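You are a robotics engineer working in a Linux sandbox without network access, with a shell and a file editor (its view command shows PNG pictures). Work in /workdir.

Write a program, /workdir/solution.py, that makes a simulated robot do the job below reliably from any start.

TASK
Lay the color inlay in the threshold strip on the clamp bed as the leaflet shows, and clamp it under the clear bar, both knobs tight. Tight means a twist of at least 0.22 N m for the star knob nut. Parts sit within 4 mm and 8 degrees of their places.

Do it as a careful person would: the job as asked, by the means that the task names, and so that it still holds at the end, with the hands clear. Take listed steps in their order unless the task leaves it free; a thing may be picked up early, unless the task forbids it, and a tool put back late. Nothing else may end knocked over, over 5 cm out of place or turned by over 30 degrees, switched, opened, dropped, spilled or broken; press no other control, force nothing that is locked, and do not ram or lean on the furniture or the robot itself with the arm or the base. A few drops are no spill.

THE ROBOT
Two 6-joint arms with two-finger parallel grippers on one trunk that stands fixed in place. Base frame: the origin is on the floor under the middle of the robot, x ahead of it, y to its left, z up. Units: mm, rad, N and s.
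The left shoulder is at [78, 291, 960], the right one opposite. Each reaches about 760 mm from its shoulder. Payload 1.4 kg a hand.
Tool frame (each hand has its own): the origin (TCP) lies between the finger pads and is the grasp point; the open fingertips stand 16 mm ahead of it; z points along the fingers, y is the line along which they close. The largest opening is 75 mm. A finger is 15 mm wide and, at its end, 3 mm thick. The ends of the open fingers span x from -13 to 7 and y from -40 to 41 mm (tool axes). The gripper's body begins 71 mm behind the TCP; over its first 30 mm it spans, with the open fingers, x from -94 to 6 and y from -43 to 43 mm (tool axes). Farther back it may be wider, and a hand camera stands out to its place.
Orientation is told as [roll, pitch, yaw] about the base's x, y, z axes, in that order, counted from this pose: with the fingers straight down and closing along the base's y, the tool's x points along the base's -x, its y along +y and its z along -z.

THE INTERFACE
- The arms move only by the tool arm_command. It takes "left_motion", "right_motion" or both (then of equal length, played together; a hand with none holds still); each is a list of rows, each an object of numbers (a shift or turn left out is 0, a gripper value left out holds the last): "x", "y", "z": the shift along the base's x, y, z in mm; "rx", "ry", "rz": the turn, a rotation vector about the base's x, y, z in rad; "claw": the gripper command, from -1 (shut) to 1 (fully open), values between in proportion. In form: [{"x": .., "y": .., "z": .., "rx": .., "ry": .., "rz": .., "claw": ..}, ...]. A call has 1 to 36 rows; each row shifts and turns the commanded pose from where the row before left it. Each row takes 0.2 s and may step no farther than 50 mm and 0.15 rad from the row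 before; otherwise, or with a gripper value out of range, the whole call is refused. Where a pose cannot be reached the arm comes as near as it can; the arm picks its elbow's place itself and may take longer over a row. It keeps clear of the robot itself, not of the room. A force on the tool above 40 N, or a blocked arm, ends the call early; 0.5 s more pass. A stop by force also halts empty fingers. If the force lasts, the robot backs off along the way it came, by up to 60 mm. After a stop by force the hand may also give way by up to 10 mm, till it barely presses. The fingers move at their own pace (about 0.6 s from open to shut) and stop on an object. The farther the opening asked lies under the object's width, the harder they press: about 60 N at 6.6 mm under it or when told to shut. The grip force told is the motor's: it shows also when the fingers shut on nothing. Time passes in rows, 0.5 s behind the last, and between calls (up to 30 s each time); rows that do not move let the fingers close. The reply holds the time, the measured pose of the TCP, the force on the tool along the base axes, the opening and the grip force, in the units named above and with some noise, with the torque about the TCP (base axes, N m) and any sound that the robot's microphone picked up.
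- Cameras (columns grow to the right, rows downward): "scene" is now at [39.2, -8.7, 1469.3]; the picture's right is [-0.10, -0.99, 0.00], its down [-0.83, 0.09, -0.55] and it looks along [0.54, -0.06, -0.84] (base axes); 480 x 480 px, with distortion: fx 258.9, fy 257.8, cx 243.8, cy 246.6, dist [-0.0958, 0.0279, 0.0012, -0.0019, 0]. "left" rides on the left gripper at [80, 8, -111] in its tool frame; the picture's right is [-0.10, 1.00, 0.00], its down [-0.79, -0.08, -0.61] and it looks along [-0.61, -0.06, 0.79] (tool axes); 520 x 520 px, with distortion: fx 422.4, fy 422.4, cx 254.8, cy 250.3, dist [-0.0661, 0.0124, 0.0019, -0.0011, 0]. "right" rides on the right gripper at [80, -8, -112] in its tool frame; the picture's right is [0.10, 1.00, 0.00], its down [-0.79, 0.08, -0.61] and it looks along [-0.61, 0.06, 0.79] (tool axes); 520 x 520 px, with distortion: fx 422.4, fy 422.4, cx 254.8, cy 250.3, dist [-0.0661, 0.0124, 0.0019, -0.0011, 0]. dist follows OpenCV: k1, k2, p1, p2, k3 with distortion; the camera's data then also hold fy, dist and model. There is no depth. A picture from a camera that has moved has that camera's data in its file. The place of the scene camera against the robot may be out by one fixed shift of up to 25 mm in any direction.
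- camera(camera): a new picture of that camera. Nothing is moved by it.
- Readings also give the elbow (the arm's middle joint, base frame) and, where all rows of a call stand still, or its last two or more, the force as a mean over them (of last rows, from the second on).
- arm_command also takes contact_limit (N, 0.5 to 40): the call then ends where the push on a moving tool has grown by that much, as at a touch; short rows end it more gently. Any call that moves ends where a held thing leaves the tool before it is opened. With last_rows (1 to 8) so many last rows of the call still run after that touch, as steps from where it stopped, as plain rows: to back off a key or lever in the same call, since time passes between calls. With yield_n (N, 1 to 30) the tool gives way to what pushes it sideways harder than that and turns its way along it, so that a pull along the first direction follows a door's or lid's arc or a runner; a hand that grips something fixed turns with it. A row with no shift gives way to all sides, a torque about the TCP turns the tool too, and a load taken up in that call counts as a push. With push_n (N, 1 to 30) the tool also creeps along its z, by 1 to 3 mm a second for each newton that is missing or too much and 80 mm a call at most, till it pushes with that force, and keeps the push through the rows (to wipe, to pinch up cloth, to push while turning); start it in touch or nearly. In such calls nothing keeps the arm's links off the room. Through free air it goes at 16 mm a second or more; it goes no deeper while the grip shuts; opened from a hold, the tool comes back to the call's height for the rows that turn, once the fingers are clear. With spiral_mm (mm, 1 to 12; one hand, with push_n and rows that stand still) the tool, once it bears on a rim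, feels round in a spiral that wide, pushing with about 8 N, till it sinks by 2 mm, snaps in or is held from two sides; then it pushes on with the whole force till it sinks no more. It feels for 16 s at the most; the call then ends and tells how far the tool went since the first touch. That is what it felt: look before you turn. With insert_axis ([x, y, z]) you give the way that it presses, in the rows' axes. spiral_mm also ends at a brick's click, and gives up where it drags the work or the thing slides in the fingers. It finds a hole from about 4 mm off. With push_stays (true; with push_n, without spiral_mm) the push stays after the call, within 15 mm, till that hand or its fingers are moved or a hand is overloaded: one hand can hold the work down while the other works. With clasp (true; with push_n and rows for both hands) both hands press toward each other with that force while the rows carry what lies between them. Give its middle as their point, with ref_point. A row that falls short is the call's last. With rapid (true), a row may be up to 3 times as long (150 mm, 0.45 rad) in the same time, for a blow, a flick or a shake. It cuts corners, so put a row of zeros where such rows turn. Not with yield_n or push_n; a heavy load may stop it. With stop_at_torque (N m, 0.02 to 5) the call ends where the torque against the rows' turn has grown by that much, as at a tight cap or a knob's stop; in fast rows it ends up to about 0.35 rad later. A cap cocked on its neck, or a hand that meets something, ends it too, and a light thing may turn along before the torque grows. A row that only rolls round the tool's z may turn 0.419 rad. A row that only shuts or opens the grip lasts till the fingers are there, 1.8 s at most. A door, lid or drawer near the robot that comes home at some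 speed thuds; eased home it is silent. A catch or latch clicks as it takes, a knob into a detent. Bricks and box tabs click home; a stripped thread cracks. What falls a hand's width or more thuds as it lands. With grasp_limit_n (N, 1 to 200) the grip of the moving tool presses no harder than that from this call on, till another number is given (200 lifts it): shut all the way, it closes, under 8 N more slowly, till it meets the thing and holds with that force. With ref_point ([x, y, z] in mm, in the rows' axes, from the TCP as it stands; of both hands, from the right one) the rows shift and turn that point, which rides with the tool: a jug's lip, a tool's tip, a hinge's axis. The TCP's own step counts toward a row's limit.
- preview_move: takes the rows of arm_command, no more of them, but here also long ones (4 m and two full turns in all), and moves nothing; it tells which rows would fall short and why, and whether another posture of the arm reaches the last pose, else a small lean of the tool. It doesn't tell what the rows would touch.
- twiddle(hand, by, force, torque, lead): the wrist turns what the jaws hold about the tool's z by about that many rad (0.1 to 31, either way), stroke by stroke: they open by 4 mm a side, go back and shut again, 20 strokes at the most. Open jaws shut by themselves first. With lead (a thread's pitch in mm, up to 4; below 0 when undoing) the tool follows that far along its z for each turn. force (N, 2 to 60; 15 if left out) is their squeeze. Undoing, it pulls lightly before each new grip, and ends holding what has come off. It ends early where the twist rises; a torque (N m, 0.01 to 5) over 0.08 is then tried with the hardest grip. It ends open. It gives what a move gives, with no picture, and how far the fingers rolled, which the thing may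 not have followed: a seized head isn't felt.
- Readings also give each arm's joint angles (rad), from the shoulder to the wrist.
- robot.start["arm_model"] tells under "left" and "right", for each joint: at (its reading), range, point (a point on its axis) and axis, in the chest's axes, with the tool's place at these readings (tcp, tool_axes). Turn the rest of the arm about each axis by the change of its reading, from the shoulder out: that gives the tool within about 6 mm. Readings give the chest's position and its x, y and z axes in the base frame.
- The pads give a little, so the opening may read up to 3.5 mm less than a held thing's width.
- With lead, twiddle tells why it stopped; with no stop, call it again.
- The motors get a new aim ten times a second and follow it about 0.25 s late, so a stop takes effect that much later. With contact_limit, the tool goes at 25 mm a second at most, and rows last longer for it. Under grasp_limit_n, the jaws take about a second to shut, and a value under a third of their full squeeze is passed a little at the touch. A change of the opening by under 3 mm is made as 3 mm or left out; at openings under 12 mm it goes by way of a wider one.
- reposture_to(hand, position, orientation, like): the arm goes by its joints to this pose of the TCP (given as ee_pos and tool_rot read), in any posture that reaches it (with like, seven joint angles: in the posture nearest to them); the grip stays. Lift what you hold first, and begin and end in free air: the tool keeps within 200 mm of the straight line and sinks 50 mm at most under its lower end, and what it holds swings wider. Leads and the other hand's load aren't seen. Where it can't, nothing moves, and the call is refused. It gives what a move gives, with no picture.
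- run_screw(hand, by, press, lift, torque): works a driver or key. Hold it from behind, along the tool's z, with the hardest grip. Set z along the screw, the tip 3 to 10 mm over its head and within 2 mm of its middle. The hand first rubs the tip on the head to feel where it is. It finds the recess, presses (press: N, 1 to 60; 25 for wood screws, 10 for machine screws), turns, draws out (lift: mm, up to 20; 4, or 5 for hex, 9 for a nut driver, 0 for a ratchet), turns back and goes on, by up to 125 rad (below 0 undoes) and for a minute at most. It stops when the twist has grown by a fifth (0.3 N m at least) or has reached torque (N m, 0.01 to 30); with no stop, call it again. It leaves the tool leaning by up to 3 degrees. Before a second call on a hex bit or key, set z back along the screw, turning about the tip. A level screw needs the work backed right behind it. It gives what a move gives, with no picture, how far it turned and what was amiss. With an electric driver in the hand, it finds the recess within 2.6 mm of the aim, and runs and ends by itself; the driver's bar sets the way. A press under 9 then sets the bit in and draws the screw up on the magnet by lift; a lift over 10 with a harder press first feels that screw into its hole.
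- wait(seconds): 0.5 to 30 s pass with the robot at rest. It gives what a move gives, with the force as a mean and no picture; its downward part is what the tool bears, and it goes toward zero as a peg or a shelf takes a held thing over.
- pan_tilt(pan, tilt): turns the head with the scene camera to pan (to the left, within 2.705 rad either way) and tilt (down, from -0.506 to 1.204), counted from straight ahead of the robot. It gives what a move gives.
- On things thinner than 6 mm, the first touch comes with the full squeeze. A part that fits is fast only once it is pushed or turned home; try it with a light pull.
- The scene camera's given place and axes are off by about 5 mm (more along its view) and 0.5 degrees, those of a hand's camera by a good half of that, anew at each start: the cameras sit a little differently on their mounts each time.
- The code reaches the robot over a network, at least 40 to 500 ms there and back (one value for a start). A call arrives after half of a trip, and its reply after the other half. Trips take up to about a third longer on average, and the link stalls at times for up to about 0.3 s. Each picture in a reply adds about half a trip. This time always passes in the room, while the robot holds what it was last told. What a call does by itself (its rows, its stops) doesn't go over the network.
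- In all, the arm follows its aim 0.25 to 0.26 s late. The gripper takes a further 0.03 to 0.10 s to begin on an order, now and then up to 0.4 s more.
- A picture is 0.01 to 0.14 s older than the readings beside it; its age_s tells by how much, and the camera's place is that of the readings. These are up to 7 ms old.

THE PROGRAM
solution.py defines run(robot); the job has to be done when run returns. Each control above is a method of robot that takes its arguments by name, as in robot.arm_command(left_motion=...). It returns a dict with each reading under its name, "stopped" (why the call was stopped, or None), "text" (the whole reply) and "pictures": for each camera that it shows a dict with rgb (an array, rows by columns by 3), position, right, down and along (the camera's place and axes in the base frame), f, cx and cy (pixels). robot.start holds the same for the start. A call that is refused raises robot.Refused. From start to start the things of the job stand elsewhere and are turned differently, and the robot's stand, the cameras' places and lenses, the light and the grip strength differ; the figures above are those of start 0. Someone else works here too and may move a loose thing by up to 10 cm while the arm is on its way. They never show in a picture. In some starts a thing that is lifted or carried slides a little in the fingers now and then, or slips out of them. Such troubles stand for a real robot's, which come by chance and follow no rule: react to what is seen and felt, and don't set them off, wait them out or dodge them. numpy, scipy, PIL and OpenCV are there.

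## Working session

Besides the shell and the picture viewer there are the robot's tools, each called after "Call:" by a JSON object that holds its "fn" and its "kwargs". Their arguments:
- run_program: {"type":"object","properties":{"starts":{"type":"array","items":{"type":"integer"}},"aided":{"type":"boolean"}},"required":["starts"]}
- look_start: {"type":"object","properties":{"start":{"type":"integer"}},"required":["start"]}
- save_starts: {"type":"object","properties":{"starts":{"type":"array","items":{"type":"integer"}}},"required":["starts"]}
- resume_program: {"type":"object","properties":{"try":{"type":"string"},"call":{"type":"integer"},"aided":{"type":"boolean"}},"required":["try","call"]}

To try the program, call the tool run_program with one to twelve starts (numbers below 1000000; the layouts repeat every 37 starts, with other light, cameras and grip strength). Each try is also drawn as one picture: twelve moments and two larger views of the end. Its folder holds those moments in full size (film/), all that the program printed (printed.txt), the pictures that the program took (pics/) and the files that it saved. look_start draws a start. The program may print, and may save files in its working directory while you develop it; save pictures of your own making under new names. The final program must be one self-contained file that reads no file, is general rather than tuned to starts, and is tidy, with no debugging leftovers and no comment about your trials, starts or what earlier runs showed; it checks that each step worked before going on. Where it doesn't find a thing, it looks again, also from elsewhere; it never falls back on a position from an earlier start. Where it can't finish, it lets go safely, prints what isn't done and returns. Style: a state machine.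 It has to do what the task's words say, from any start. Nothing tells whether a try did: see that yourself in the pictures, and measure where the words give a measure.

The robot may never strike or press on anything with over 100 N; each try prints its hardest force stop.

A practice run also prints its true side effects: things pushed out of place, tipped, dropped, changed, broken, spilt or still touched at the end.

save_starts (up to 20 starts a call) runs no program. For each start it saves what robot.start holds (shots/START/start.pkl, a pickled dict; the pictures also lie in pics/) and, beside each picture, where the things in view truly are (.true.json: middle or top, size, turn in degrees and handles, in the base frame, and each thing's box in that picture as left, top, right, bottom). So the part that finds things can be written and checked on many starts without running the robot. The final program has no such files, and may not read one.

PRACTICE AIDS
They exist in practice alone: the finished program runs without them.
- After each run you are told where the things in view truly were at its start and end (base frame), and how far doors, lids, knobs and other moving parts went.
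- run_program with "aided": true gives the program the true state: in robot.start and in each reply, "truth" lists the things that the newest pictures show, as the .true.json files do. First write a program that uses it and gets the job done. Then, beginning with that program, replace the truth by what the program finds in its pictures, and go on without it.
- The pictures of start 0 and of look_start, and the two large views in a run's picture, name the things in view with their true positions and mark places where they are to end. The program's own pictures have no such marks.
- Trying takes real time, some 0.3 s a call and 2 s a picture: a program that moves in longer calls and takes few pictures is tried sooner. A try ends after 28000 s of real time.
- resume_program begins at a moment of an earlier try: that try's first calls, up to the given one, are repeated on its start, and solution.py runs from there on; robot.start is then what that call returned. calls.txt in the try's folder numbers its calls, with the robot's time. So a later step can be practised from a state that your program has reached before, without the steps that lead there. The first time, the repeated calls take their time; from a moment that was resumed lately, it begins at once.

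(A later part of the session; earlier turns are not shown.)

```bash
cd /workdir && cat src/70_plan.py src/90_job.py
```

```text
# ----------------------------------------------------------------- planning grips

LEANS = degrees(-54, 48, 6)
FINGER_PROFILE = np.array([(x, 0, z) for z in np.arange(FINGER_LENGTH, -20, -1.0)
                           for x in np.arange(FINGER_EDGE, np.interp(z, (-36, 12.4, 17), (-51, -7.5, -6.5)) - 0.1, -0.5)])
STROKE, HOVER = math.radians(120), 20.0
STAGE = [np.array((x, y, 0.0)) for x in (-122, -145, -98) for y in range(-180, 181, 45)]

Grips = collections.namedtuple("Grips", "T opening cost fit_to_lay swung")
Plan = collections.namedtuple("Plan", "cost arm T opening swung")


def raised(T, height):
    """A hand's pose backed off square to its closing axis."""
    return shifted(T, height * unit(UP - T[..., :3, 1] * T[..., 2:3, 1]))


def finger_end(lean):
    """The middle of what a leaning finger covers with its last 7 mm, at the height of its lowest point."""
    points = FINGER_PROFILE @ attitude(0, lean).T
    bottom = points[:, 2].min()
    covered = points[points[:, 2] < bottom + 7, 0]
    return (covered.min() + covered.max()) / 2, 0, bottom


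FINGER_ENDS = np.array([finger_end(lean) for lean in LEANS])


def fingertips(R, depth):
    """For each attitude of the shut fingers: the middle of their last few mm, at the height of their lowest point."""
    tips = apply(pose(R=R), finger_points(0.0))
    bottom = tips[..., 2:].min(axis=1)
    touch = tips[..., 2:] < bottom[:, None] + depth
    return np.c_[(tips[..., :2] * touch).sum(axis=1) / touch.sum(axis=1), bottom]


def posture_cost(arm, poses, margin=0.08):
    """Least for postures with the elbow bent, the wrist off its stops and a good view; infinite out of reach."""
    q, reachable = arm.model.joints(poses, margin)
    near_stop = np.maximum(0.25 - np.minimum(q - JOINT_LOW, JOINT_HIGH - q), 0).sum(axis=-1)
    elbow = np.interp(q[..., 2], (0, 0.85, 1.05, 2.4, 3.4), (15.9, 0.6, 0, 0, 2))
    grazing = np.maximum(0.7 + poses[..., 2, :3] @ unit(15 * UP - arm.mount[:3, 3]), 0)
    return np.where(reachable, elbow + 3 * near_stop + 4 * grazing + 2 * (1 + poses[..., 2, 2]) + arm.crowding(q), np.inf)


def grips(thing):
    """Hand poses that close on the thing where it lies, flush with its sides or askew, so that it swings flush."""
    kind, found = thing.kind, []
    cloud = apply(thing.T, kind.rim[::2])

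    def widths(levels):
        local = apply(inverse(levels), cloud)
        return 2 * np.where(abs(local[..., 0]) < 18, abs(local[..., 1]), 0).max(axis=1)

    for jaw in kind.jaws:
        x, y, z = thing.T[:3, :3] @ jaw.axis
        flip, lean, skew, slant, shift, depth = grid((1, -1), range(len(LEANS)), np.radians(jaw.skews),
                                                     np.radians((0, 10, -10, 20, -20)), jaw.shifts, (-1.5, 0.2, 3))
        roll = flip * np.arcsin(np.clip(z, -1, 1)) + slant
        bite = jaw.half_height + depth - 17 * abs(np.sin(slant))
        keep = (abs(roll) < 0.85) & (bite > 3) & ((skew == 0) & (slant == 0) | (shift == 0) | kind.long)
        flip, lean, skew, slant, shift, depth, roll, bite = (a[keep] for a in (flip, lean, skew, slant, shift, depth, roll, bite))
        yaw = np.arctan2(-flip * x, flip * y)
        level = pose(apply(thing.T, jaw.centre + np.outer(shift, (1, 0, 0))), rot_z(yaw + skew) @ rot_x(roll))
        T = level @ pose(-FINGER_ENDS[lean] - np.outer(depth, UP), attitude(0, LEANS[lean]))
        width = in_batches(widths, level, 500)
        cost = 3 * abs(skew) + 4 * abs(slant) + 0.3 * abs(np.minimum(bite, 9.5) - 6.25) + (not jaw.fit_to_lay)
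        cost += abs(shift) / 50 + (shift / 48) ** 4
        fit_to_lay = jaw.fit_to_lay & (abs(slant) < 0.2) & ((skew == 0) | kind.long)
        swung = level @ inverse(pose(level[:, :3, 3], rot_z(yaw) @ rot_x(roll - slant))) @ thing.T
        found.append((T, np.minimum(width + 12, FULL_OPENING), cost, fit_to_lay, swung))
    return Grips(*(np.concatenate(column) for column in zip(*found)))


def hand_room(arm, poses, openings, obstacles):
    """The least distance of the hand from the obstacles, for each pose and its opening."""
    room, openings = np.zeros(len(poses)), np.broadcast_to(np.ceil(np.divide(openings, 3)) * 3, len(poses))
    for opening in np.unique(openings):
        room[openings == opening] = clearance(poses[openings == opening], hand_points(arm, opening), obstacles)
    return room


def room_cost(room, least=0.8):
    return np.where(room > least, 0.5 * np.maximum(2.5 - room, 0), np.inf)


def worst_within(cost, steps):
    """For costs round a circle, along the first axis: the greatest on the way clockwise from each."""
    return np.max([np.roll(cost, k, axis=0) for k in range(steps + 1)], axis=0)


def cheapest(cost, count):
    order = np.argsort(cost)[:count]
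    return order[np.isfinite(cost[order])]


class Planner:
    """Chooses hands and grips that bring a thing to its goal, by way of the board's front if need be."""

    def __init__(self, bench, thing, goal):
        self.bench, self.thing, self.kind, self.goal = bench, thing, thing.kind, goal
        self.goals = goal @ pose(R=rot_z(np.arange(0, math.tau - 0.1, math.radians(15) if self.kind is KNOB else self.kind.period)))
        self.onward = None

    def laying(self, arm, in_hand):
        """For each pose of the thing in the hand: the cost of laying it down at the goal, and which goal that is.

        A grip that is only planned has to leave some spare for how it will really turn out.
        """
        poses, spare = self.goals[:, None] @ inverse(in_hand), float(arm.held is None)
        cost = posture_cost(arm, poses, 0.04 + 0.06 * spare)
        if self.kind is KNOB:
            cost = np.minimum(worst_within(cost, 8), worst_within(cost, 5) + 2.5)
        cost[~arm.model.joints(shifted(poses, 45 * UP), 0.02 + 0.05 * spare)[1]] = np.inf
        cost[:, abs(inverse(in_hand)[:, 0, 3]) > 100 - 8 * spare] = np.inf
        if self.kind in PIECES:
            cost[:, apply(inverse(in_hand), [HEEL])[:, 0, 2] < 7 + 3 * spare] = np.inf
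        width = 2 * abs(apply(in_hand[0], self.kind.rim)[:, 1]).max() if self.kind is KNOB else 2 * self.kind.corners[:, 1].max()
        neighbours = [thing for thing in self.bench.inlaid() if thing is not self.thing and self.kind in PIECES]
        can = np.isfinite(cost)
        if can.any():
            obstacles = self.bench.obstacles([self.thing, *neighbours])
            cost[can] += room_cost(hand_room(arm, poses[can], min(width, 40 if self.kind is KNOB else 99) + 6, obstacles), spare - 1)
        if neighbours and can.any():
            bodies = [(thing.kind.solids[0], thing.T) for thing in neighbours]
            cost[can] += 0.8 * np.clip(0.5 - clearance(poses[can], finger_points(PIECE_WIDTH - 4), bodies), 0, 2.5)
            cost[can] += room_cost(hand_room(arm, poses[can], PIECE_WIDTH + 6, bodies))
        return cost.min(axis=0), self.goals[cost.argmin(axis=0)]

    def stage_places(self):
        """Free places at the board's front, and the cost of going on from each at each heading."""
        yaws = degrees(0, 345, 15)
        poses = pose(np.array(STAGE)[:, None], rot_z(yaws))
        room = clearance(poses, self.kind.surface + 2 * UP, self.bench.bodies([self.thing]) + [(BED, np.eye(4))])
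        cost = np.where(room > 14, np.maximum(45 - room, 0) / 15, np.inf)
        cost[off_board(apply(poses, self.kind.corners)).max(axis=-1) > -3] = np.inf
        if self.onward is None:
            upright = Thing(self.kind)
            upright.T = np.eye(4)
            options, self.onward = grips(upright), np.full(cost.shape, 8.0)
            use = options.fit_to_lay & (options.T[:, 2, 2] < -0.8) & (options.cost < 1.2)
            for arm in self.bench.arms:
                laying = self.laying(arm, inverse(options.T[use]) @ options.swung[use])[0] + options.cost[use]
                for k in cheapest(laying, 24):
                    self.onward = np.minimum(self.onward, laying[k] + posture_cost(arm, poses @ options.T[use][k]))
        return cost + self.onward

    def staging(self, arm, in_hand):
        """For each pose of the thing in the hand: the cost of putting it down at the front, and the hand's pose for that."""
        places = self.stage_places()
        attitudes = attitude(*grid(degrees(-180, 165, 15), degrees(-42, 42, 14), degrees(-45, 45, 15)))
        best_cost, best_pose = np.full(len(in_hand), np.inf), np.zeros_like(in_hand)
        R = attitudes[:, None] @ in_hand[:, :3, :3]
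        tip = np.arccos(np.clip(R[..., 2, 2], -1, 1))
        righting = rot_exp(unit(np.cross(R[..., 2], UP)) * np.where(tip < 0.2, tip, 0)[..., None])
        R, hand = righting @ R, righting @ attitudes[:, None]
        tip = np.where(tip < 0.2, 0, tip)
        turn = np.rint(np.degrees(np.arctan2(R[..., 1, 0] - R[..., 0, 1], R[..., 0, 0] + R[..., 1, 1])) / 15).astype(int) % 24
        grip = (R @ (inverse(in_hand)[:, :3, 3] - self.kind.middle)[..., None])[..., 0]
        grip[..., 2] -= lowest(R, self.kind.corners - self.kind.middle)
        fall = np.maximum(1.5 - grip[..., 2] - lowest(hand, finger_points(40)), 0)
        grip[..., 2] += fall
        own = 4 * tip + 6 * logistic(10 * (tip - 0.85)) + 0.3 * fall
        for place in cheapest(places.min(axis=1), 6):
            reach = posture_cost(arm, pose(STAGE[place] + 15 * UP, attitudes))
            cost = own + reach[:, None] + places[place][turn]
            for _ in range(3):
                k, n = cost.argmin(axis=0), np.arange(len(in_hand))
                poses = pose(STAGE[place] + grip[k, n], hand[k, n])
                total = cost[k, n] - np.where(np.isfinite(cost[k, n]), reach[k], 0) + posture_cost(arm, poses)
                total += room_cost(hand_room(arm, poses, 45, self.bench.obstacles([self.thing])), 0.2)
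                better = total < best_cost
                best_cost[better], best_pose[better] = total[better], poses[better]
                cost[k, n] = np.inf
        return best_cost, best_pose

    def swing_cost(self, swung):
        """A long thing that swings in the grip may brush the bed's side or the leaflet's foot, but nothing loose."""
        cost = np.where(clearance(swung, self.kind.surface, self.bench.bodies([self.thing])) > 3, 0, np.inf)
        for solid, most in ((BED_SIDES, 8), (LEAFLET, 30)):
            depth = np.maximum(-clearance(swung, self.kind.rim, [(solid, np.eye(4))]), 0)
            cost += np.where(depth < most, depth / 5, np.inf)
        return np.where(abs(swung - self.thing.T).max(axis=(1, 2)) < 0.01, 0, cost)

    def pick(self, hovering=None):
        """The best grip on the thing where it lies, or None; a hand that hovers over it is preferred."""
        options, plans, candidates = grips(self.thing), [], []
        obstacles, in_hand = self.bench.obstacles([self.thing]), inverse(options.T) @ options.swung
        for arm in self.bench.arms:
            margin = 0.03 if arm is hovering else 0.08
            cost = options.cost + posture_cost(arm, options.T, margin)
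            cost[~arm.model.joints(raised(options.T, 45), margin / 2)[1]] = np.inf
            if hovering:
                cost += np.minimum(np.linalg.norm(offset(options.T, arm.tool)[:, 3:], axis=1), 1) if arm is hovering else 1
            for tried in self.thing.tried:
                cost += 2.0 * (np.linalg.norm(offset(options.T, tried) * (0.03, 0.03, 0.03, 1, 1, 1), axis=1) < 0.4)
            some = cheapest(cost, 700)
            if len(some):
                cost[some] += room_cost(hand_room(arm, options.T[some], options.opening[some], obstacles))
                if self.kind.long:
                    cost[some] += self.swing_cost(options.swung[some])
                some = some[cheapest(cost[some], 700)]
                candidates.append((arm, some, cost))
                direct = some[options.fit_to_lay[some]][:250]
                if len(direct):
                    total = cost[direct] + self.laying(arm, in_hand[direct])[0]
                    plans.append((total.min(), arm, direct[total.argmin()]))
        if min([plan[0] for plan in plans], default=np.inf) > 4:
            for arm, some, cost in candidates:
                some = some[:: 1 + len(some) // 90]
                if len(some):
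                    total = 2.5 + cost[some] + self.staging(arm, in_hand[some])[0]
                    plans.append((total.min(), arm, some[total.argmin()]))
        cost, arm, k = min(plans, key=lambda plan: plan[0], default=(np.inf, None, None))
        return Plan(cost, arm, options.T[k], options.opening[k], options.swung[k]) if np.isfinite(cost) else None


# ----------------------------------------------------------------- the state machine

State = enum.Enum("State", "SURVEY CHOOSE ADJUST INSPECT FIND FETCH TAKE SHIFT LAY CHECK TIGHTEN RECOVER RETIRE DONE")
Step = collections.namedtuple("Step", "kind place")
STEPS = [Step(STRIP, 0), *(Step(piece, place) for piece in PIECES for place in (0, 1)),
         Step(BAR, 0), Step(KNOB, 0), Step(KNOB, 1)]
ROW = [Step(piece, 0) for piece in PIECES] + [Step(piece, 1) for piece in reversed(PIECES)]
MOST_SETBACKS, MOST_GRIPS, MOST_TOWS, MOST_SLIDES, EASY = 8, 14, 10, 5, 6.0


class Job:
    """Goes through the leaflet's steps; each state does its part and names the state to follow."""

    def __init__(self, robot):
        self.robot = robot
        self.bench = Bench(robot)
        self.worker = Worker(self.bench)
        self.done, self.surveyed, self.inspected, self.tight = {}, False, False, False
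        self.step = self.thing = self.planner = self.arm = self.sliding = self.trouble = None
        self.setbacks, self.grips, self.slides = (collections.Counter() for _ in range(3))
        self.tows, self.jams = 0, []

    def run(self, state=State.SURVEY):
        while state is not State.DONE:
            snapshot(self, state)  #dbg
            log("STATE", state.name, self.step and (self.step.kind.name, self.step.place), CALLS())  #dbg
            try:
                state = getattr(self, state.name.lower())()
            except (Setback, self.robot.Refused, ValueError, IndexError, TypeError, RuntimeError) as trouble:
                self.trouble = trouble
                isinstance(trouble, Setback) or log("CRASH", __import__("traceback").format_exc())  #dbg
                log("SETBACK", trouble)  #dbg
                state = State.DONE if state is State.RETIRE else State.RECOVER
        left = [f"laying a {step.kind.name}" for step in STEPS if step not in self.done]
        left += [f"bringing a {piece.kind.name} to its place" for piece in self.bench.inlaid()
                 if abs(piece.gap - piece.kind.own_gap) > 4]
        left += ["tightening the knobs"] * (not self.tight)
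        print(f"Not done: {', '.join(left)} ({self.trouble})." if left else "The inlay is laid and clamped.")

    def survey(self):
        self.bench.survey()
        self.surveyed = True
        return State.CHOOSE

    def choose(self):
        """Takes up the first step that is not done, with the loose thing nearest to its place."""
        self.done = {step: thing for step, thing in self.done.items() if thing.laid}
        step = next((step for step in STEPS if step not in self.done), None)
        if step is None:
            self.step = None
            return State.TIGHTEN
        self.sliding = self.to_slide(step)
        if self.sliding and self.slides[step] < MOST_SLIDES:
            self.slides[step] += 1
            return State.ADJUST
        if step.kind is BAR and not self.inspected:
            return State.INSPECT
        goal = self.worker.place_of(*step)

        def remoteness(thing):
            place = thing.last_place if thing.T is None else thing.middle
            return 400 if place is None else abs(place[1] - 3 * goal[1, 3])

        if step != self.step:
            self.step = step
            self.thing = min((thing for thing in self.bench.all_of(step.kind) if not thing.laid), key=remoteness)
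            self.planner = Planner(self.bench, self.thing, goal)
        return State.FIND

    def to_slide(self, step):
        """The laid piece that has to be slid before the step, with the gap that it is to have; or None.

        A piece that goes in between two others needs all the groove's slack. Before the bar, that is shared out again.
        """
        wanted = dict.fromkeys(ROW[4:6], PIECES[-1].own_gap - 0.3) if step.kind is BAR else {}
        if step in ROW:
            k = ROW.index(step)
            wanted = {ROW[j]: SLACK * (ROW[j].place == (j < k)) for j in (k - 1, k + 1) if 0 <= j < len(ROW)}
        if not wanted or any(other not in self.done for other in wanted):
            return None
        piece, gap = max(((self.done[other], gap) for other, gap in wanted.items()), key=lambda pair: abs(pair[0].gap - pair[1]))
        return (piece, gap) if abs(max(piece.gap, 0) - gap) > 1.4 else None

    def adjust(self):
        piece, gap = self.sliding
        self.inspected = False
        if not self.worker.check_piece(self.worker.slide(piece, gap), piece):
            piece.forget()
            self.step = None
            raise Setback(f"the {piece.kind.name} has left its seat")
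        return State.CHOOSE

    def inspect(self):
        """Looks the whole inlay over before it is covered; a piece that has left its seat is to be laid again."""
        for place in (0, 1):
            pieces = [self.done[Step(kind, place)] for kind in PIECES]
            point = np.mean([piece.middle for piece in pieces], axis=0)
            view = self.bench.look_at(self.bench.nearest_arm(point), point, 230, 0.0, 0.4)
            if view is None:
                raise Setback("the inlay cannot be looked over")
            self.worker.fit_inlay(view)
            for piece in [piece for piece in pieces if not self.worker.shows_seated(piece, view)]:
                if not self.worker.piece_is_seated(piece, view):
                    piece.forget()
            if all(piece.laid for piece in pieces):
                pieces[-1].gap = max(piece.gap for piece in pieces)
        self.inspected = all(thing.laid for thing in self.done.values())
        self.step = None
        return State.CHOOSE

    def find(self):
        self.bench.search([self.thing], self.thing.last_place)
        if self.thing.T is None:
            raise Setback(f"a {self.thing.kind.name} cannot be found")
        return State.FETCH if self.thing.kind is BAR else State.TAKE

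    def fetch(self):
        """One hand takes the bar where it lies, or both bring it to the front; from far behind the bed it is towed first."""
        plan, behind = self.planner.pick(), self.thing.middle[0] > 50
        if plan and not behind:
            return State.TAKE
        grip_cost, clasp = plan.cost if plan else np.inf, Clasp(self.bench, self.planner)
        if behind and min(grip_cost, clasp.cost) > EASY + 3 * len(self.jams) and self.tows < MOST_TOWS:
            tow = Tow(self.bench, self.thing, min(grip_cost, clasp.cost) > 16, self.jams)
            if tow.cost < np.inf:
                self.tows += 1
                tow.draw()
                return State.FIND
        if grip_cost <= clasp.cost + 0.5:
            return State.TAKE
        clasp.carry()
        return State.FIND

    def take(self):
        self.grips[self.step] += 1
        self.arm = self.worker.take(self.planner)
        cost = self.planner.laying(self.arm, self.arm.in_hand[None])[0][0]
        log("  laying cost", cost)  #dbg
        return State.LAY if cost < (6 if self.grips[self.step] < 3 else np.inf) else State.SHIFT

    def shift(self):
        """The grip will not do for laying the thing: it is put down where a better one can be had."""
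        if self.grips[self.step] > MOST_GRIPS:
            raise Setback(f"no grip will do for laying the {self.thing.kind.name}")
        self.worker.put_aside(self.arm, self.planner)
        return State.FIND

    def lay(self):
        goal = self.planner.laying(self.arm, self.arm.in_hand[None])[1][0]
        if self.step.kind is STRIP:
            self.worker.lay_slab(self.arm, goal, 8)
        elif self.step.kind is BAR:
            self.worker.lay_slab(self.arm, goal, STUD_TOP - goal[2, 3])
        elif self.step.kind is KNOB:
            self.worker.start_knob(self.arm, goal)
        else:
            self.worker.lay_piece(self.arm, goal)
        return State.CHECK

    def check(self):
        if self.step.kind is STRIP:
            in_place = self.worker.fit_inlay(self.bench.look(self.arm)).share > 0.7
        elif self.step.kind is BAR:
            in_place = self.worker.bar_is_seated(self.thing)
        elif self.step.kind is KNOB:
            in_place = self.worker.knob_is_on(self.bench.look(self.arm), self.thing)
        else:
            self.thing.seat, self.thing.laid = self.step.kind.seats[self.step.place], True
            in_place = self.worker.check_piece(self.arm, self.thing)
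        if not in_place:
            if self.step.kind is not BAR:
                self.thing.forget()
            raise Setback(f"the {self.thing.kind.name} does not lie in its place")
        self.thing.laid, self.done[self.step] = True, self.thing
        return State.CHOOSE

    def tighten(self):
        """Takes the knobs in turn. The first to bear levers the bar up against the other, so it is eased again."""
        left, right = (Screw(self.bench, self.done[Step(KNOB, place)]) for place in (0, 1))
        if left.level > Screw.NEARLY_DOWN:
            left.turn_down(Screw.NEARLY_DOWN, Screw.SNUG)
        for screw, torque, back in ((right, Screw.SNUG, STROKE), (left, Screw.FIRM, 0), (right, Screw.FIRM, 0),
                                    (left, Screw.FIRM, 0)):
            if not screw.turn_down(Screw.LOWEST, torque, back):
                screw.knob.laid = False
                raise Setback("a knob turns without getting tight")
        self.tight = True
        return State.RETIRE

    def recover(self):
        """Empties the hands and has another go at the step, unless it has failed too often."""
        self.setbacks[self.step] += 1
        if self.setbacks[self.step] > MOST_SETBACKS + 2:
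            return State.RETIRE
        for arm in sorted(self.bench.arms, key=lambda arm: bool(arm.held)) if self.surveyed else ():
            self.worker.back_off(arm)
            if arm.held:
                self.worker.put_aside(arm, self.planner)
                self.inspected &= self.step.kind is not BAR
        if self.setbacks[self.step] > MOST_SETBACKS:
            return State.RETIRE
        return State.CHOOSE if self.surveyed else State.SURVEY

    def retire(self):
        for arm in self.bench.arms:
            if arm.held:
                self.worker.set_down(arm)
        for arm in self.bench.arms:
            self.bench.park(arm)
        return State.DONE


def run(robot):
    Job(robot).run()
```

```bash
cd /workdir && cat src/80_work.py
```

```text
# ----------------------------------------------------------------- handling

STRIP_PLACE = shifted(ACROSS, BED_TOP * UP)
BAR_PLACE = shifted(STRIP_PLACE, (GROOVE_FLOOR + PIECE_HEIGHT) * UP)
KEPT_DOWN = 1.3


def screwed(T, angle):
    """A knob's pose after turning it down its thread by an angle, or by each of several."""
    return T @ pose(np.multiply.outer(angle, -UP * PITCH / math.tau), rot_z(-angle))


def flush(kind, in_hand):
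    """The pose in the hand that a thing takes if the pads square it up."""
    jaw = max(kind.jaws, key=lambda jaw: abs(in_hand[1, :3] @ jaw.axis))
    axis = in_hand[:3, :3] @ jaw.axis
    grip = apply(inverse(in_hand), 12 * UP) * (1, 0, 1) if kind.long else jaw.centre
    R = rot_exp(np.cross(axis, (0, np.sign(axis[1]), 0))) @ in_hand[:3, :3]
    return pose(apply(in_hand, grip) * (1, 0, 1) - R @ grip, R)


class Worker:
    """The single acts of the job: taking a thing, putting it down, laying it in its place."""

    def __init__(self, bench):
        self.bench = bench
        self.strip = bench.all_of(STRIP)[0]

    def place_of(self, kind, place):
        if kind is KNOB:
            return pose((0, STUD_PLACE * (1 - 2 * place), STUD_TOP))
        return self.strip.T @ kind.seats[place] if kind in PIECES else STRIP_PLACE if kind is STRIP else BAR_PLACE

    def remeasure(self, thing, view):
        """Fits a resting thing anew in a picture; it is forgotten if it is not there.

        A small part is recognised afresh, unless the way that it was thought to lie suits the picture better.
        """
        kind, before, covers = thing.kind, thing.T, self.bench.covers([thing])
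        self.bench.notice(view, thing)
        if kind.long:
            thing.forget()
            thing.T = refit_slab([view], kind, before, covers, 14, 0.6)
        elif not thing.laid:
            old, *new = (best_fit([view], kind, [T], resting_doubt(kind, T), covers, 5) for T in (before, thing.T) if T is not None)
            log("  refit", old.share, old.count, show(offset(old.T, before)), [(round(fit.share, 2), fit.count) for fit in new])  #dbg
            if old.count > 15 and old.share > (new[0].share + 0.1 if new else 0.5):
                thing.T = old.T

    def grasp(self, planner):
        """Looks closely at the thing and closes a hand on it. Returns the plan that was followed."""
        bench, thing, looked = self.bench, planner.thing, None
        for _ in range(4):
            plan = planner.pick(looked)
            if plan is None:
                if not thing.laid:
                    self.drag_clear(thing)
                raise Setback(f"no grip on the {thing.kind.name} is in reach")
            arm = plan.arm
            log("plan", thing.kind.name, arm.name, plan.cost, describe(plan.T), plan.T[:3, 3], plan.opening)  #dbg
            if looked is arm and np.all(np.less(distance(raised(plan.T, 45), arm.tool), (30, 0.35))):
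                break
            bench.use(arm)
            bench.travel(arm, raised(plan.T, 45), FULL_OPENING)
            self.remeasure(thing, bench.look(arm))
            if thing.T is None:
                thing.tried.append(plan.T)
                raise Setback(f"the {thing.kind.name} is not where it was")
            looked = arm
        thing.tried.append(plan.T)
        arm.move(raised(plan.T, 17), 10, plan.opening)
        arm.settle(raised(plan.T, 11), 1.5)
        if np.linalg.norm(arm.press(plan.T, step=4)[:3]) > 1.3:
            arm.press(plan.T)
        arm.relax()
        if offset(arm.tool, plan.T)[2] > 2:
            arm.press(shifted(plan.T, -UP))
        log("  at grip", show(offset(arm.tool, plan.T)))  #dbg
        arm.set_opening(0, thing.kind.force)
        log("  closed", arm.opening, show(offset(arm.tool, plan.T)))  #dbg
        if not max(6, plan.opening - (50 if thing.kind.long else 28)) < arm.opening < plan.opening - 3:
            self.release(arm, plan.opening)
            raise Setback(f"the grip on the {thing.kind.name} missed")
        return plan

    def take(self, planner):
        """Grips and lifts the thing. Returns the arm that holds it."""
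        bench, thing, plan = self.bench, planner.thing, self.grasp(planner)
        arm, unswung = plan.arm, inverse(plan.arm.tool) @ thing.T
        arm.held, arm.in_hand = thing, inverse(arm.tool) @ plan.swung
        if thing.kind.long:
            arm.lag.load_changed()
        arm.move(shifted(arm.tool, (36 if thing.kind.long else 30) * UP))
        self.fit_held(arm, [bench.look(arm)], [unswung, flush(thing.kind, arm.in_hand)], 0.25 if thing.kind is BAR else 0.45)
        return arm

    def fit_held(self, arm, views, others=(), least_share=0.45):
        """Measures how the held thing sits in the hand, starting from how it last did and from some other poses."""
        thing, kind, starts = arm.held, arm.held.kind, [arm.in_hand, *others]
        turn = 0.02 if kind.long else 2.5 / kind.radius
        doubt = in_axes(arm.tool[:3, :3], spread(2.5, 1.5, 2, turn / 3, turn / 2, turn / 2))
        fit = best_fit(views, kind, arm.tool @ np.array(starts), doubt, self.bench.covers([thing]), 10)
        if fit.share < 0.7 and not kind.long:
            x, z, dip = grid((0, -4, 4), (0, 4), np.radians((0, -12, 12, -25, 25)))
            slid = pose(np.c_[x, 0 * x, z + 12], rot_y(dip)) @ pose(-12 * UP) @ arm.in_hand
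            other = best_fit(views, kind, arm.tool @ slid, doubt, self.bench.covers([thing]), 6)
            fit = other if other.share > fit.share + 0.15 else fit
        log("  held", fit.share, fit.count, "moved", show(offset(inverse(arm.tool) @ fit.T, arm.in_hand)), "opening", arm.opening)  #dbg
        if arm.opening < 6 or fit.share < least_share:
            raise Setback(f"the {kind.name} does not sit in the hand as it should")
        thing.T, arm.in_hand = fit.T, inverse(arm.tool) @ fit.T

    def release(self, arm, opening=None, rise=40):
        """Opens the fingers a little and draws the hand up."""
        self.bench.carry(arm)
        if arm.held and arm.held.kind.long:
            arm.lag.unload()
        arm.relax(down=KEPT_DOWN * bool(arm.held))
        arm.set_opening(arm.opening + 11 if opening is None else opening)
        arm.held = None
        arm.move(raised(arm.tool, rise), 8)
        arm.play([], 3, FULL_OPENING)

    def back_off(self, arm):
        """Draws a hand up from where it was stopped; what it has lost is forgotten, and what is stuck is let go."""
        arm.play([], 2)
        self.bench.carry(arm)
        if arm.held and arm.opening < 6:
            arm.held.forget()
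            arm.held = None
            arm.lag.unload()
        T = arm.tool
        if not arm.held:
            if T[2, 3] < STUD_TOP + 40 and arm.opening < FULL_OPENING - 5:
                self.release(arm)
            elif T[2, 3] < STUD_TOP:
                arm.move(raised(T, 30), 8)
        elif arm.model.joints(shifted(T, 25 * UP))[1] and arm.press(shifted(T, 25 * UP))[2] < -14:
            arm.press(T)
            self.release(arm)

    def put_aside(self, arm, planner):
        """Puts the held thing down at the board's front, as upright as the hand can turn it.

        A long thing that touches down with one end is pressed on, so that it swivels level in the grip.
        """
        bench, thing = self.bench, arm.held
        cost, poses = planner.staging(arm, arm.in_hand[None])
        if not np.isfinite(cost[0]):
            raise Setback(f"there is no place to put the {thing.kind.name} down")
        log("stage", cost[0], describe(poses[0]), poses[0][:3, 3], np.degrees(tilt(poses[0] @ arm.in_hand)))  #dbg
        bench.use(arm)
        bench.travel(arm, shifted(poses[0], 25 * UP))
        bench.look(arm)
        arm.move(shifted(poses[0], 10 * UP))
        arm.press(shifted(poses[0], -UP), -0.5 * UP)
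        flat = shifted(poses[0], (6 - apply(poses[0], finger_points(arm.opening))[:, 2].min()) * UP)
        if thing.kind.long and flat[2, 3] < poses[0][2, 3] - 10 and arm.model.joints(flat, 0.02)[1]:
            arm.press(flat, step=5)
            arm.in_hand = inverse(flat) @ pose(thing.T[:3, 3] * (1, 1, 0), rot_z(heading(thing.T)))
        self.release(arm)
        self.remeasure(thing, bench.look(arm))

    def set_down(self, arm):
        """Lowers the held thing over the front of the board till it touches, and lets go."""
        with contextlib.suppress(Setback):
            self.bench.travel(arm, pose((STAGE[0][0], arm.tool[1, 3], STUD_TOP + 60), arm.tool[:3, :3]))
        with contextlib.suppress(Setback):
            while arm.tool[2, 3] > TABLE and arm.press(shifted(arm.tool, -12 * UP))[2] < 5:
                pass
        self.release(arm)

    def hand_at(self, arm, T, height=0.0):
        return shifted(T, np.multiply.outer(height, UP)) @ inverse(arm.in_hand)

    def post_observer(self, arm, point):
        """Brings the other hand to where its camera sees a point near the busy one. Returns the hands that look."""
        bench, other = self.bench, self.bench.other(arm)
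        T = bench.vantage(other, point, 220, None, 0.6, arm)
        if T is None:
            return [arm]
        bench.travel(other, T, FULL_OPENING)
        return [arm, other]

    def lay_slab(self, arm, goal, clear):
        """Brings the strip or the bar over its pins or studs, lines it up under both cameras and lowers it."""
        bench, thing = self.bench, arm.held
        spare = -drooping(arm.in_hand, thing.kind.corners)[:, 2].min() * np.array([1, 0.5, 0])
        hovers = self.hand_at(arm, goal, STUD_TOP + 12 - goal[2, 3] + spare)
        bench.travel(arm, hovers[np.argmax(arm.model.joints(hovers, 0.02)[1] | (spare <= 0))])
        ends = np.outer((1, -1), (thing.kind.size[0] / 2 - 18, 0, 0))
        lookers = self.post_observer(arm, np.array([0, arm.side * ends[0, 0], goal[2, 3] + clear + 15]))
        slid = [arm.in_hand @ pose((slide, 0, 0)) for slide in range(-72, 73, 8)]
        dipped = [arm.in_hand @ inverse(grip) @ pose(R=rot_y(dip)) @ grip for dip in np.radians((-9, -6, -3, 3, 6, 9))
                  for grip in [pose(-inverse(arm.in_hand)[:3, 3] * (1, 0, 0))]]
        self.fit_held(arm, [bench.look(looker) for looker in lookers], [*slid, *dipped, flush(thing.kind, arm.in_hand)])

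        def height():
            bench.carry(arm)
            log("  ends", apply(inverse(goal) @ thing.T, ends).ravel())  #dbg
            return apply(thing.T, ends)[:, 2].max() - goal[2, 3]

        turns = np.linspace(0, 2 * math.tau, 20)
        rattle = np.c_[np.c_[np.cos(turns), np.sin(turns)] * 1.5 * np.sin(turns / 4)[:, None] ** 2, np.full(20, -2.0)]
        for aside in [(0, 0), (0, 0), (0, 3), (0, -3), (2, 0), (-2, 0), (0, 6), (0, -6)]:
            aim = shifted(goal, (*aside, 0))
            arm.move(self.hand_at(arm, aim, clear + 6))
            self.fit_held(arm, [bench.look(looker) for looker in lookers])
            log("  over", show(offset(thing.T, goal)))  #dbg
            arm.settle(self.hand_at(arm, aim, clear + 3), 0.6)
            arm.press(self.hand_at(arm, aim, clear - 7), -UP)
            if height() < clear - 3:
                arm.follow(self.hand_at(arm, aim, np.maximum(np.linspace(clear - 7, 7 - clear, 20), 0)), rattle, 2)
                self.fit_held(arm, [bench.look(looker) for looker in lookers])
                if height() < max(3, clear - 7):
                    self.release(arm)
                    thing.T = STRIP_PLACE if thing is self.strip else goal
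                    return
        raise Setback(f"the {thing.kind.name} does not go down in its place")

    def tamp(self, point, force, drag=None):
        """Presses down on a point with shut fingers, which may then drag it along. Returns how far above it they bore."""
        bench, ways = self.bench, []
        R = attitude(*grid(degrees(-180, 165, 15), degrees(-42, 42, 14), degrees(-45, 45, 15)))
        poses = pose(point - fingertips(R, 1.0), R)
        for arm in bench.arms:
            cost = np.maximum(posture_cost(arm, poses), posture_cost(arm, shifted(poses, 45 * UP)))
            cost += room_cost(hand_room(arm, shifted(poses, 5 * UP), 0, bench.obstacles()))
            ways.append((cost.min(), arm, poses[cost.argmin()]))
        cost, arm, T = min(ways, key=lambda way: way[0])
        if not np.isfinite(cost):
            raise Setback("no finger reaches there")
        bench.use(arm)
        bench.travel(arm, shifted(T, 45 * UP), FULL_OPENING)
        bench.look(arm)
        arm.set_opening(0, 30)
        arm.move(shifted(T, 24 * UP))
        height = arm.press(T, -force * UP)[2]
        if drag is not None:
            arm.press(shifted(T, drag), -force * UP)
        arm.relax()
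        arm.move(shifted(arm.tool, 40 * UP), 8)
        arm.play([], 3, FULL_OPENING)
        log("  tamped", point, describe(T), height)  #dbg
        return height

    def drag_clear(self, thing):
        """Draws a thing that no grip can get round into the open."""
        ways = 25 * rot_z(degrees(0, 330, 30))[:, :, 0]
        obstacles = [(BED, np.eye(4)), *self.bench.bodies([thing])]
        room = clearance(shifted(thing.T, ways + 2 * UP), thing.kind.surface, obstacles) - 0.05 * ways[:, 0]
        top = apply(thing.T, thing.kind.crowns[(thing.kind.rests[:, 2] @ thing.T[2, :3]).argmax()])
        self.tamp(top, 6 if thing.kind.long else 2, ways[room.argmax()])
        thing.forget()

    def bar_is_seated(self, bar):
        """Whether the bar lies round its studs and flat on the pieces, by a look at both ends, and if in doubt by feel."""
        bench, ends = self.bench, np.outer((1, -1), (STUD_PLACE, 0, 0))
        views = [bench.look_at(bench.nearest_arm(end), end, 220, None, 0.6) for end in apply(BAR_PLACE, ends)]
        views, covers = [view for view in views if view], bench.covers([bar])
        starts = [BAR_PLACE @ pose((a + b) / 2 * UP, rot_y((b - a) / (2 * STUD_PLACE)))
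                  for a, b in itertools.product((0, 6, 12, 19), repeat=2)]
        fit = best_fit(views, BAR, starts, spread(2, 2, 2, 0.015, 0.01, 0.01), covers, 8)
        off = abs(apply(fit.T, ends) - apply(BAR_PLACE, ends)).max()
        log("  bar", fit.share, fit.count, (apply(fit.T, ends) - apply(BAR_PLACE, ends)).ravel())  #dbg
        seated = fit.share > 0.45 and off < 2.5
        if not seated and best_fit(views, BAR, [BAR_PLACE], spread(1, 1, 1, 0.003, 0.003, 0.003), covers, 3).share > 0.25:
            seated = all([-6 < self.tamp(point, 3) < 2.5 for point in apply(BAR_PLACE, 0.7 * ends + BAR_SIZE[2] * UP)])
        bar.T = BAR_PLACE if seated else fit.T
        return seated

    def start_knob(self, arm, goal):
        """Sets a knob on its stud and gives it one stroke, till a light pull shows that the thread has it."""
        bench, knob = self.bench, arm.held
        bench.travel(arm, self.hand_at(arm, goal, HOVER))
        for aside in [(0, 0), (0, 0), (2.5, 0), (-2.5, 0), (0, 2.5), (0, -2.5)]:
            aim = shifted(goal, (*aside, 0))
            arm.move(self.hand_at(arm, aim, 9))
            self.fit_held(arm, [bench.look(arm)])
            arm.settle(self.hand_at(arm, aim, 3))
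            if arm.press(self.hand_at(arm, aim, -1), -2 * UP)[2] > 5:
                raise Setback("something is in the way of the knob")
            turns = np.linspace(0, STROKE, 25)
            turns = turns[np.cumprod(arm.model.joints(self.hand_at(arm, screwed(aim, turns)), 0.02)[1] | (turns < 0.5)) > 0]
            arm.follow(self.hand_at(arm, screwed(aim, turns), -1), -2 * UP)
            T = arm.tool
            if arm.press(T, 3 * UP)[2] < 4:
                arm.press(T)
                self.release(arm, rise=HOVER)
                knob.T = screwed(goal, turns[-1])
                return
            arm.follow(self.hand_at(arm, aim @ pose(R=rot_z(-turns[::-1])), 9))
        raise Setback("the knob does not take its thread")

    def knob_is_on(self, view, knob):
        """Whether the knob that was let go shows upright on its stud; if it does, its turn is taken from the picture."""
        fit = best_fit([view], KNOB, screwed(knob.T, np.radians((0, -15, 15))), spread(1, 1, 1, 0.01, 0.01, 0.2),
                       self.bench.covers([knob]), 6)
        log("  knob", fit.share, fit.count, show(offset(fit.T, knob.T)))  #dbg
        if fit.share < 0.4:
            return False
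        knob.T = screwed(knob.T, -offset(fit.T, knob.T)[5])
        return True

    def fit_inlay(self, view):
        """Fits the strip and the pieces in it as one body, so that they agree with this picture."""
        bench, parts = self.bench, [self.strip] + self.bench.inlaid()
        outlines = [(part.in_strip, thing_outline(part.kind, part.T, bench.covers([part]))) for part in parts]

        def outline(view, eye, reach):
            for M, own in outlines:
                for points, tangents, out, likeness in own(view, apply(inverse(M), eye), reach):
                    yield apply(M, points), tangents @ M[:3, :3].T, out @ M[:3, :3].T, likeness

        starts = [(self.strip.T, narrowing(8)), *((shifted(STRIP_PLACE, (0, y, 0)), (4, 2, 2)) for y in (-1.5, 0, 1.5))]
        doubt = spread(0.7, 0.7, 0.3, 0.002, 0.002, 0.005)
        fit = max((fit_edges([view], T, outline, doubt, reaches, STRIP_PLACE) for T, reaches in starts), key=lambda fit: fit.count)
        log("  inlay", fit.share, fit.count, show(offset(fit.T, STRIP_PLACE)))  #dbg
        if fit.share > 0.5:
            for part in parts:
                part.T = fit.T @ part.in_strip
        return fit

    def lay_piece(self, arm, goal):
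        """Sets a piece into the groove by feel, and lets go once a picture shows it between the walls.

        It comes down tipped, a little aside and inward of its seat, so that its near edge is sure to
        enter. That edge is drawn against its wall, the piece is levelled and slid out to its neighbour.
        Where the fingers lean so far that their heels straddle the inlay, those are kept over its middle.
        """
        bench, piece, kind = self.bench, arm.held, arm.held.kind
        seat = inverse(self.strip.T) @ goal
        inward, slides = inward_of(seat), np.arange(-2, 12, 0.25)
        ends = [(solid, self.strip.T) for solid in STRIP.solids[3:]]
        ends += [(laid.kind.solids[0], self.strip.T @ laid.in_strip) for laid in bench.inlaid()]
        room = clearance(self.strip.T @ shifted(seat, np.outer(slides, inward)), kind.rim, ends)
        gap, home, snug = slides[np.minimum(room, 4).argmax()], slides[(room > 0).argmax()], room.max() < 4
        near_side, heel = -np.sign(goal[0, 1]), apply(inverse(arm.in_hand), HEEL)
        outward, to_wall = -self.strip.T[:3, :3] @ inward, near_side * goal[:3, 1]
        swivel = -1 / heel[0] if heel[2] < PIECE_HEIGHT + 6 else 0.0

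        def hand(height, aside, slide, tip=math.radians(4.5)):
            across = -near_side * aside
            T = pose((kind.slant * across, across, height), rot_z(swivel * across) @ rot_x(-near_side * tip))
            return self.hand_at(arm, self.strip.T @ shifted(seat, slide * inward) @ T)

        log("  gap", gap, home, room.max(), heel)  #dbg
        bench.travel(arm, hand(40, 2.5, gap))
        for aside, along in ((2.5, 0), (2.5, 0), (1.5, 1), (3.5, -1), (1.0, 1.8), (2.5, -1.8), (2.0, 0)):
            arm.move(hand(18, aside, gap + along))
            view = bench.look(arm)
            self.fit_inlay(view)
            self.fit_held(arm, [view])
            arm.settle(hand(16, aside, gap + along), 0.8 if snug else 1.5)
            if not snug:
                arm.settle(hand(7, aside, gap + along), 1.0)
            if arm.press(hand(1, aside, gap + along), -1.0 * UP)[2] > 5:
                continue
            arm.press(hand(1.2, -0.5, gap + along), 1.6 * to_wall - 0.7 * UP)
            if snug:
                arm.press(hand(0.4, -0.5, gap + along, math.radians(1)), 1.7 * to_wall - UP)
            arm.press(hand(0, -0.5, gap + along, 0), 0.8 * to_wall - 1.8 * UP)
            for push in (1.6, 2.8):
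                arm.press(hand(0, 0, gap if snug else home, 0), push * outward * (not snug) - UP)
                arm.relax(down=KEPT_DOWN)
                self.fit_inlay(bench.look(arm))
                off = apply(inverse(self.strip.T), piece.T[:3, 3]) - seat[:3, 3]
                log("  set", off @ inward, off)  #dbg
                if snug or off @ inward < 1.6 or abs(off[1]) > 1.5:
                    break
            piece.gap = off @ inward
            if abs(off[1]) < 1.5 and off[2] < 3 and -3 < piece.gap < gap + 2:
                return self.release(arm)
        raise Setback(f"the {kind.name} does not go into the groove")

    def slide(self, piece, gap):
        """Slides a laid piece along the groove, with those in its way, till it has the gap. Returns the arm."""
        arm, way = self.grasp(Planner(self.bench, piece, piece.T)).arm, gap - piece.gap
        along, start = np.sign(way) * self.strip.T[:3, :3] @ inward_of(piece.seat), arm.tool
        for force in (0.0, 0.3, 0.6, 1.0, 1.6, 2.4):
            if arm.press(shifted(start, abs(way) * along), force * along + 0.2 * UP)[:3] @ along > -0.7:
                break
        piece.gap = gap
        self.release(arm)
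        return arm

    def shows_seated(self, piece, view):
        """Whether a piece looks like lying in its seat, and no more like riding on either rim."""
        inward, covers, fits = inward_of(piece.seat), self.bench.covers([piece]), []
        seat, doubt = self.strip.T @ piece.seat, spread(0.4, 2, 0.15, 0.003, 0.003, 0.02)
        for side, slide, aside in [*itertools.product([0], (0, 2.5, 5), [0]), *itertools.product((1, -1), (0, 4), (1.2, 3, 5, 8))]:
            T = self.strip.T @ shifted(piece.seat, slide * inward) @ pose((0, side * aside, 1.5 * abs(side)), rot_x(0.1 * side))
            fit = fit_edges([view], T, thing_outline(piece.kind, T, covers), doubt, (3, 2, 2))
            aside = apply(inverse(seat), fit.T[:3, 3])[1]
            possible = side * aside > 0.3 if side else abs(aside) < 1.2
            fits.append((fit.count * fit.share * possible, fit))
        (worth, seated), (riding, _) = (max(some, key=lambda found: found[0]) for some in (fits[:3], fits[3:]))
        piece.gap = (seated.T[:3, 3] - seat[:3, 3]) @ self.strip.T[:3, :3] @ inward
        log("  lies", seated.share, seated.count, "ratio", riding / (worth + 1e-6), "slide", piece.gap)  #dbg
        return seated.share > 0.6 and riding < 1.22 * worth and piece.gap > -1.8

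    def piece_is_seated(self, piece, view):
        """Whether the piece shows in its seat in this picture, or else in one from the front, where riding shows best."""
        if self.shows_seated(piece, view):
            return True
        view = self.bench.look_at(self.bench.nearest_arm(piece.middle), piece.middle, 190, 0.0, 0.55)
        return bool(view and self.fit_inlay(view) and self.shows_seated(piece, view))

    def check_piece(self, arm, piece):
        """Whether a piece that was just let go lies in its seat; those outward of it can be no farther from theirs."""
        piece.T, view = self.strip.T @ piece.in_strip, self.bench.look(arm)
        self.fit_inlay(view)
        if not self.piece_is_seated(piece, view):
            return False
        for other in self.bench.inlaid():
            if other.seat[0, 3] / piece.seat[0, 3] > 1:
                other.gap = min(other.gap, piece.gap)
            other.T = self.strip.T @ other.in_strip
        return True
```

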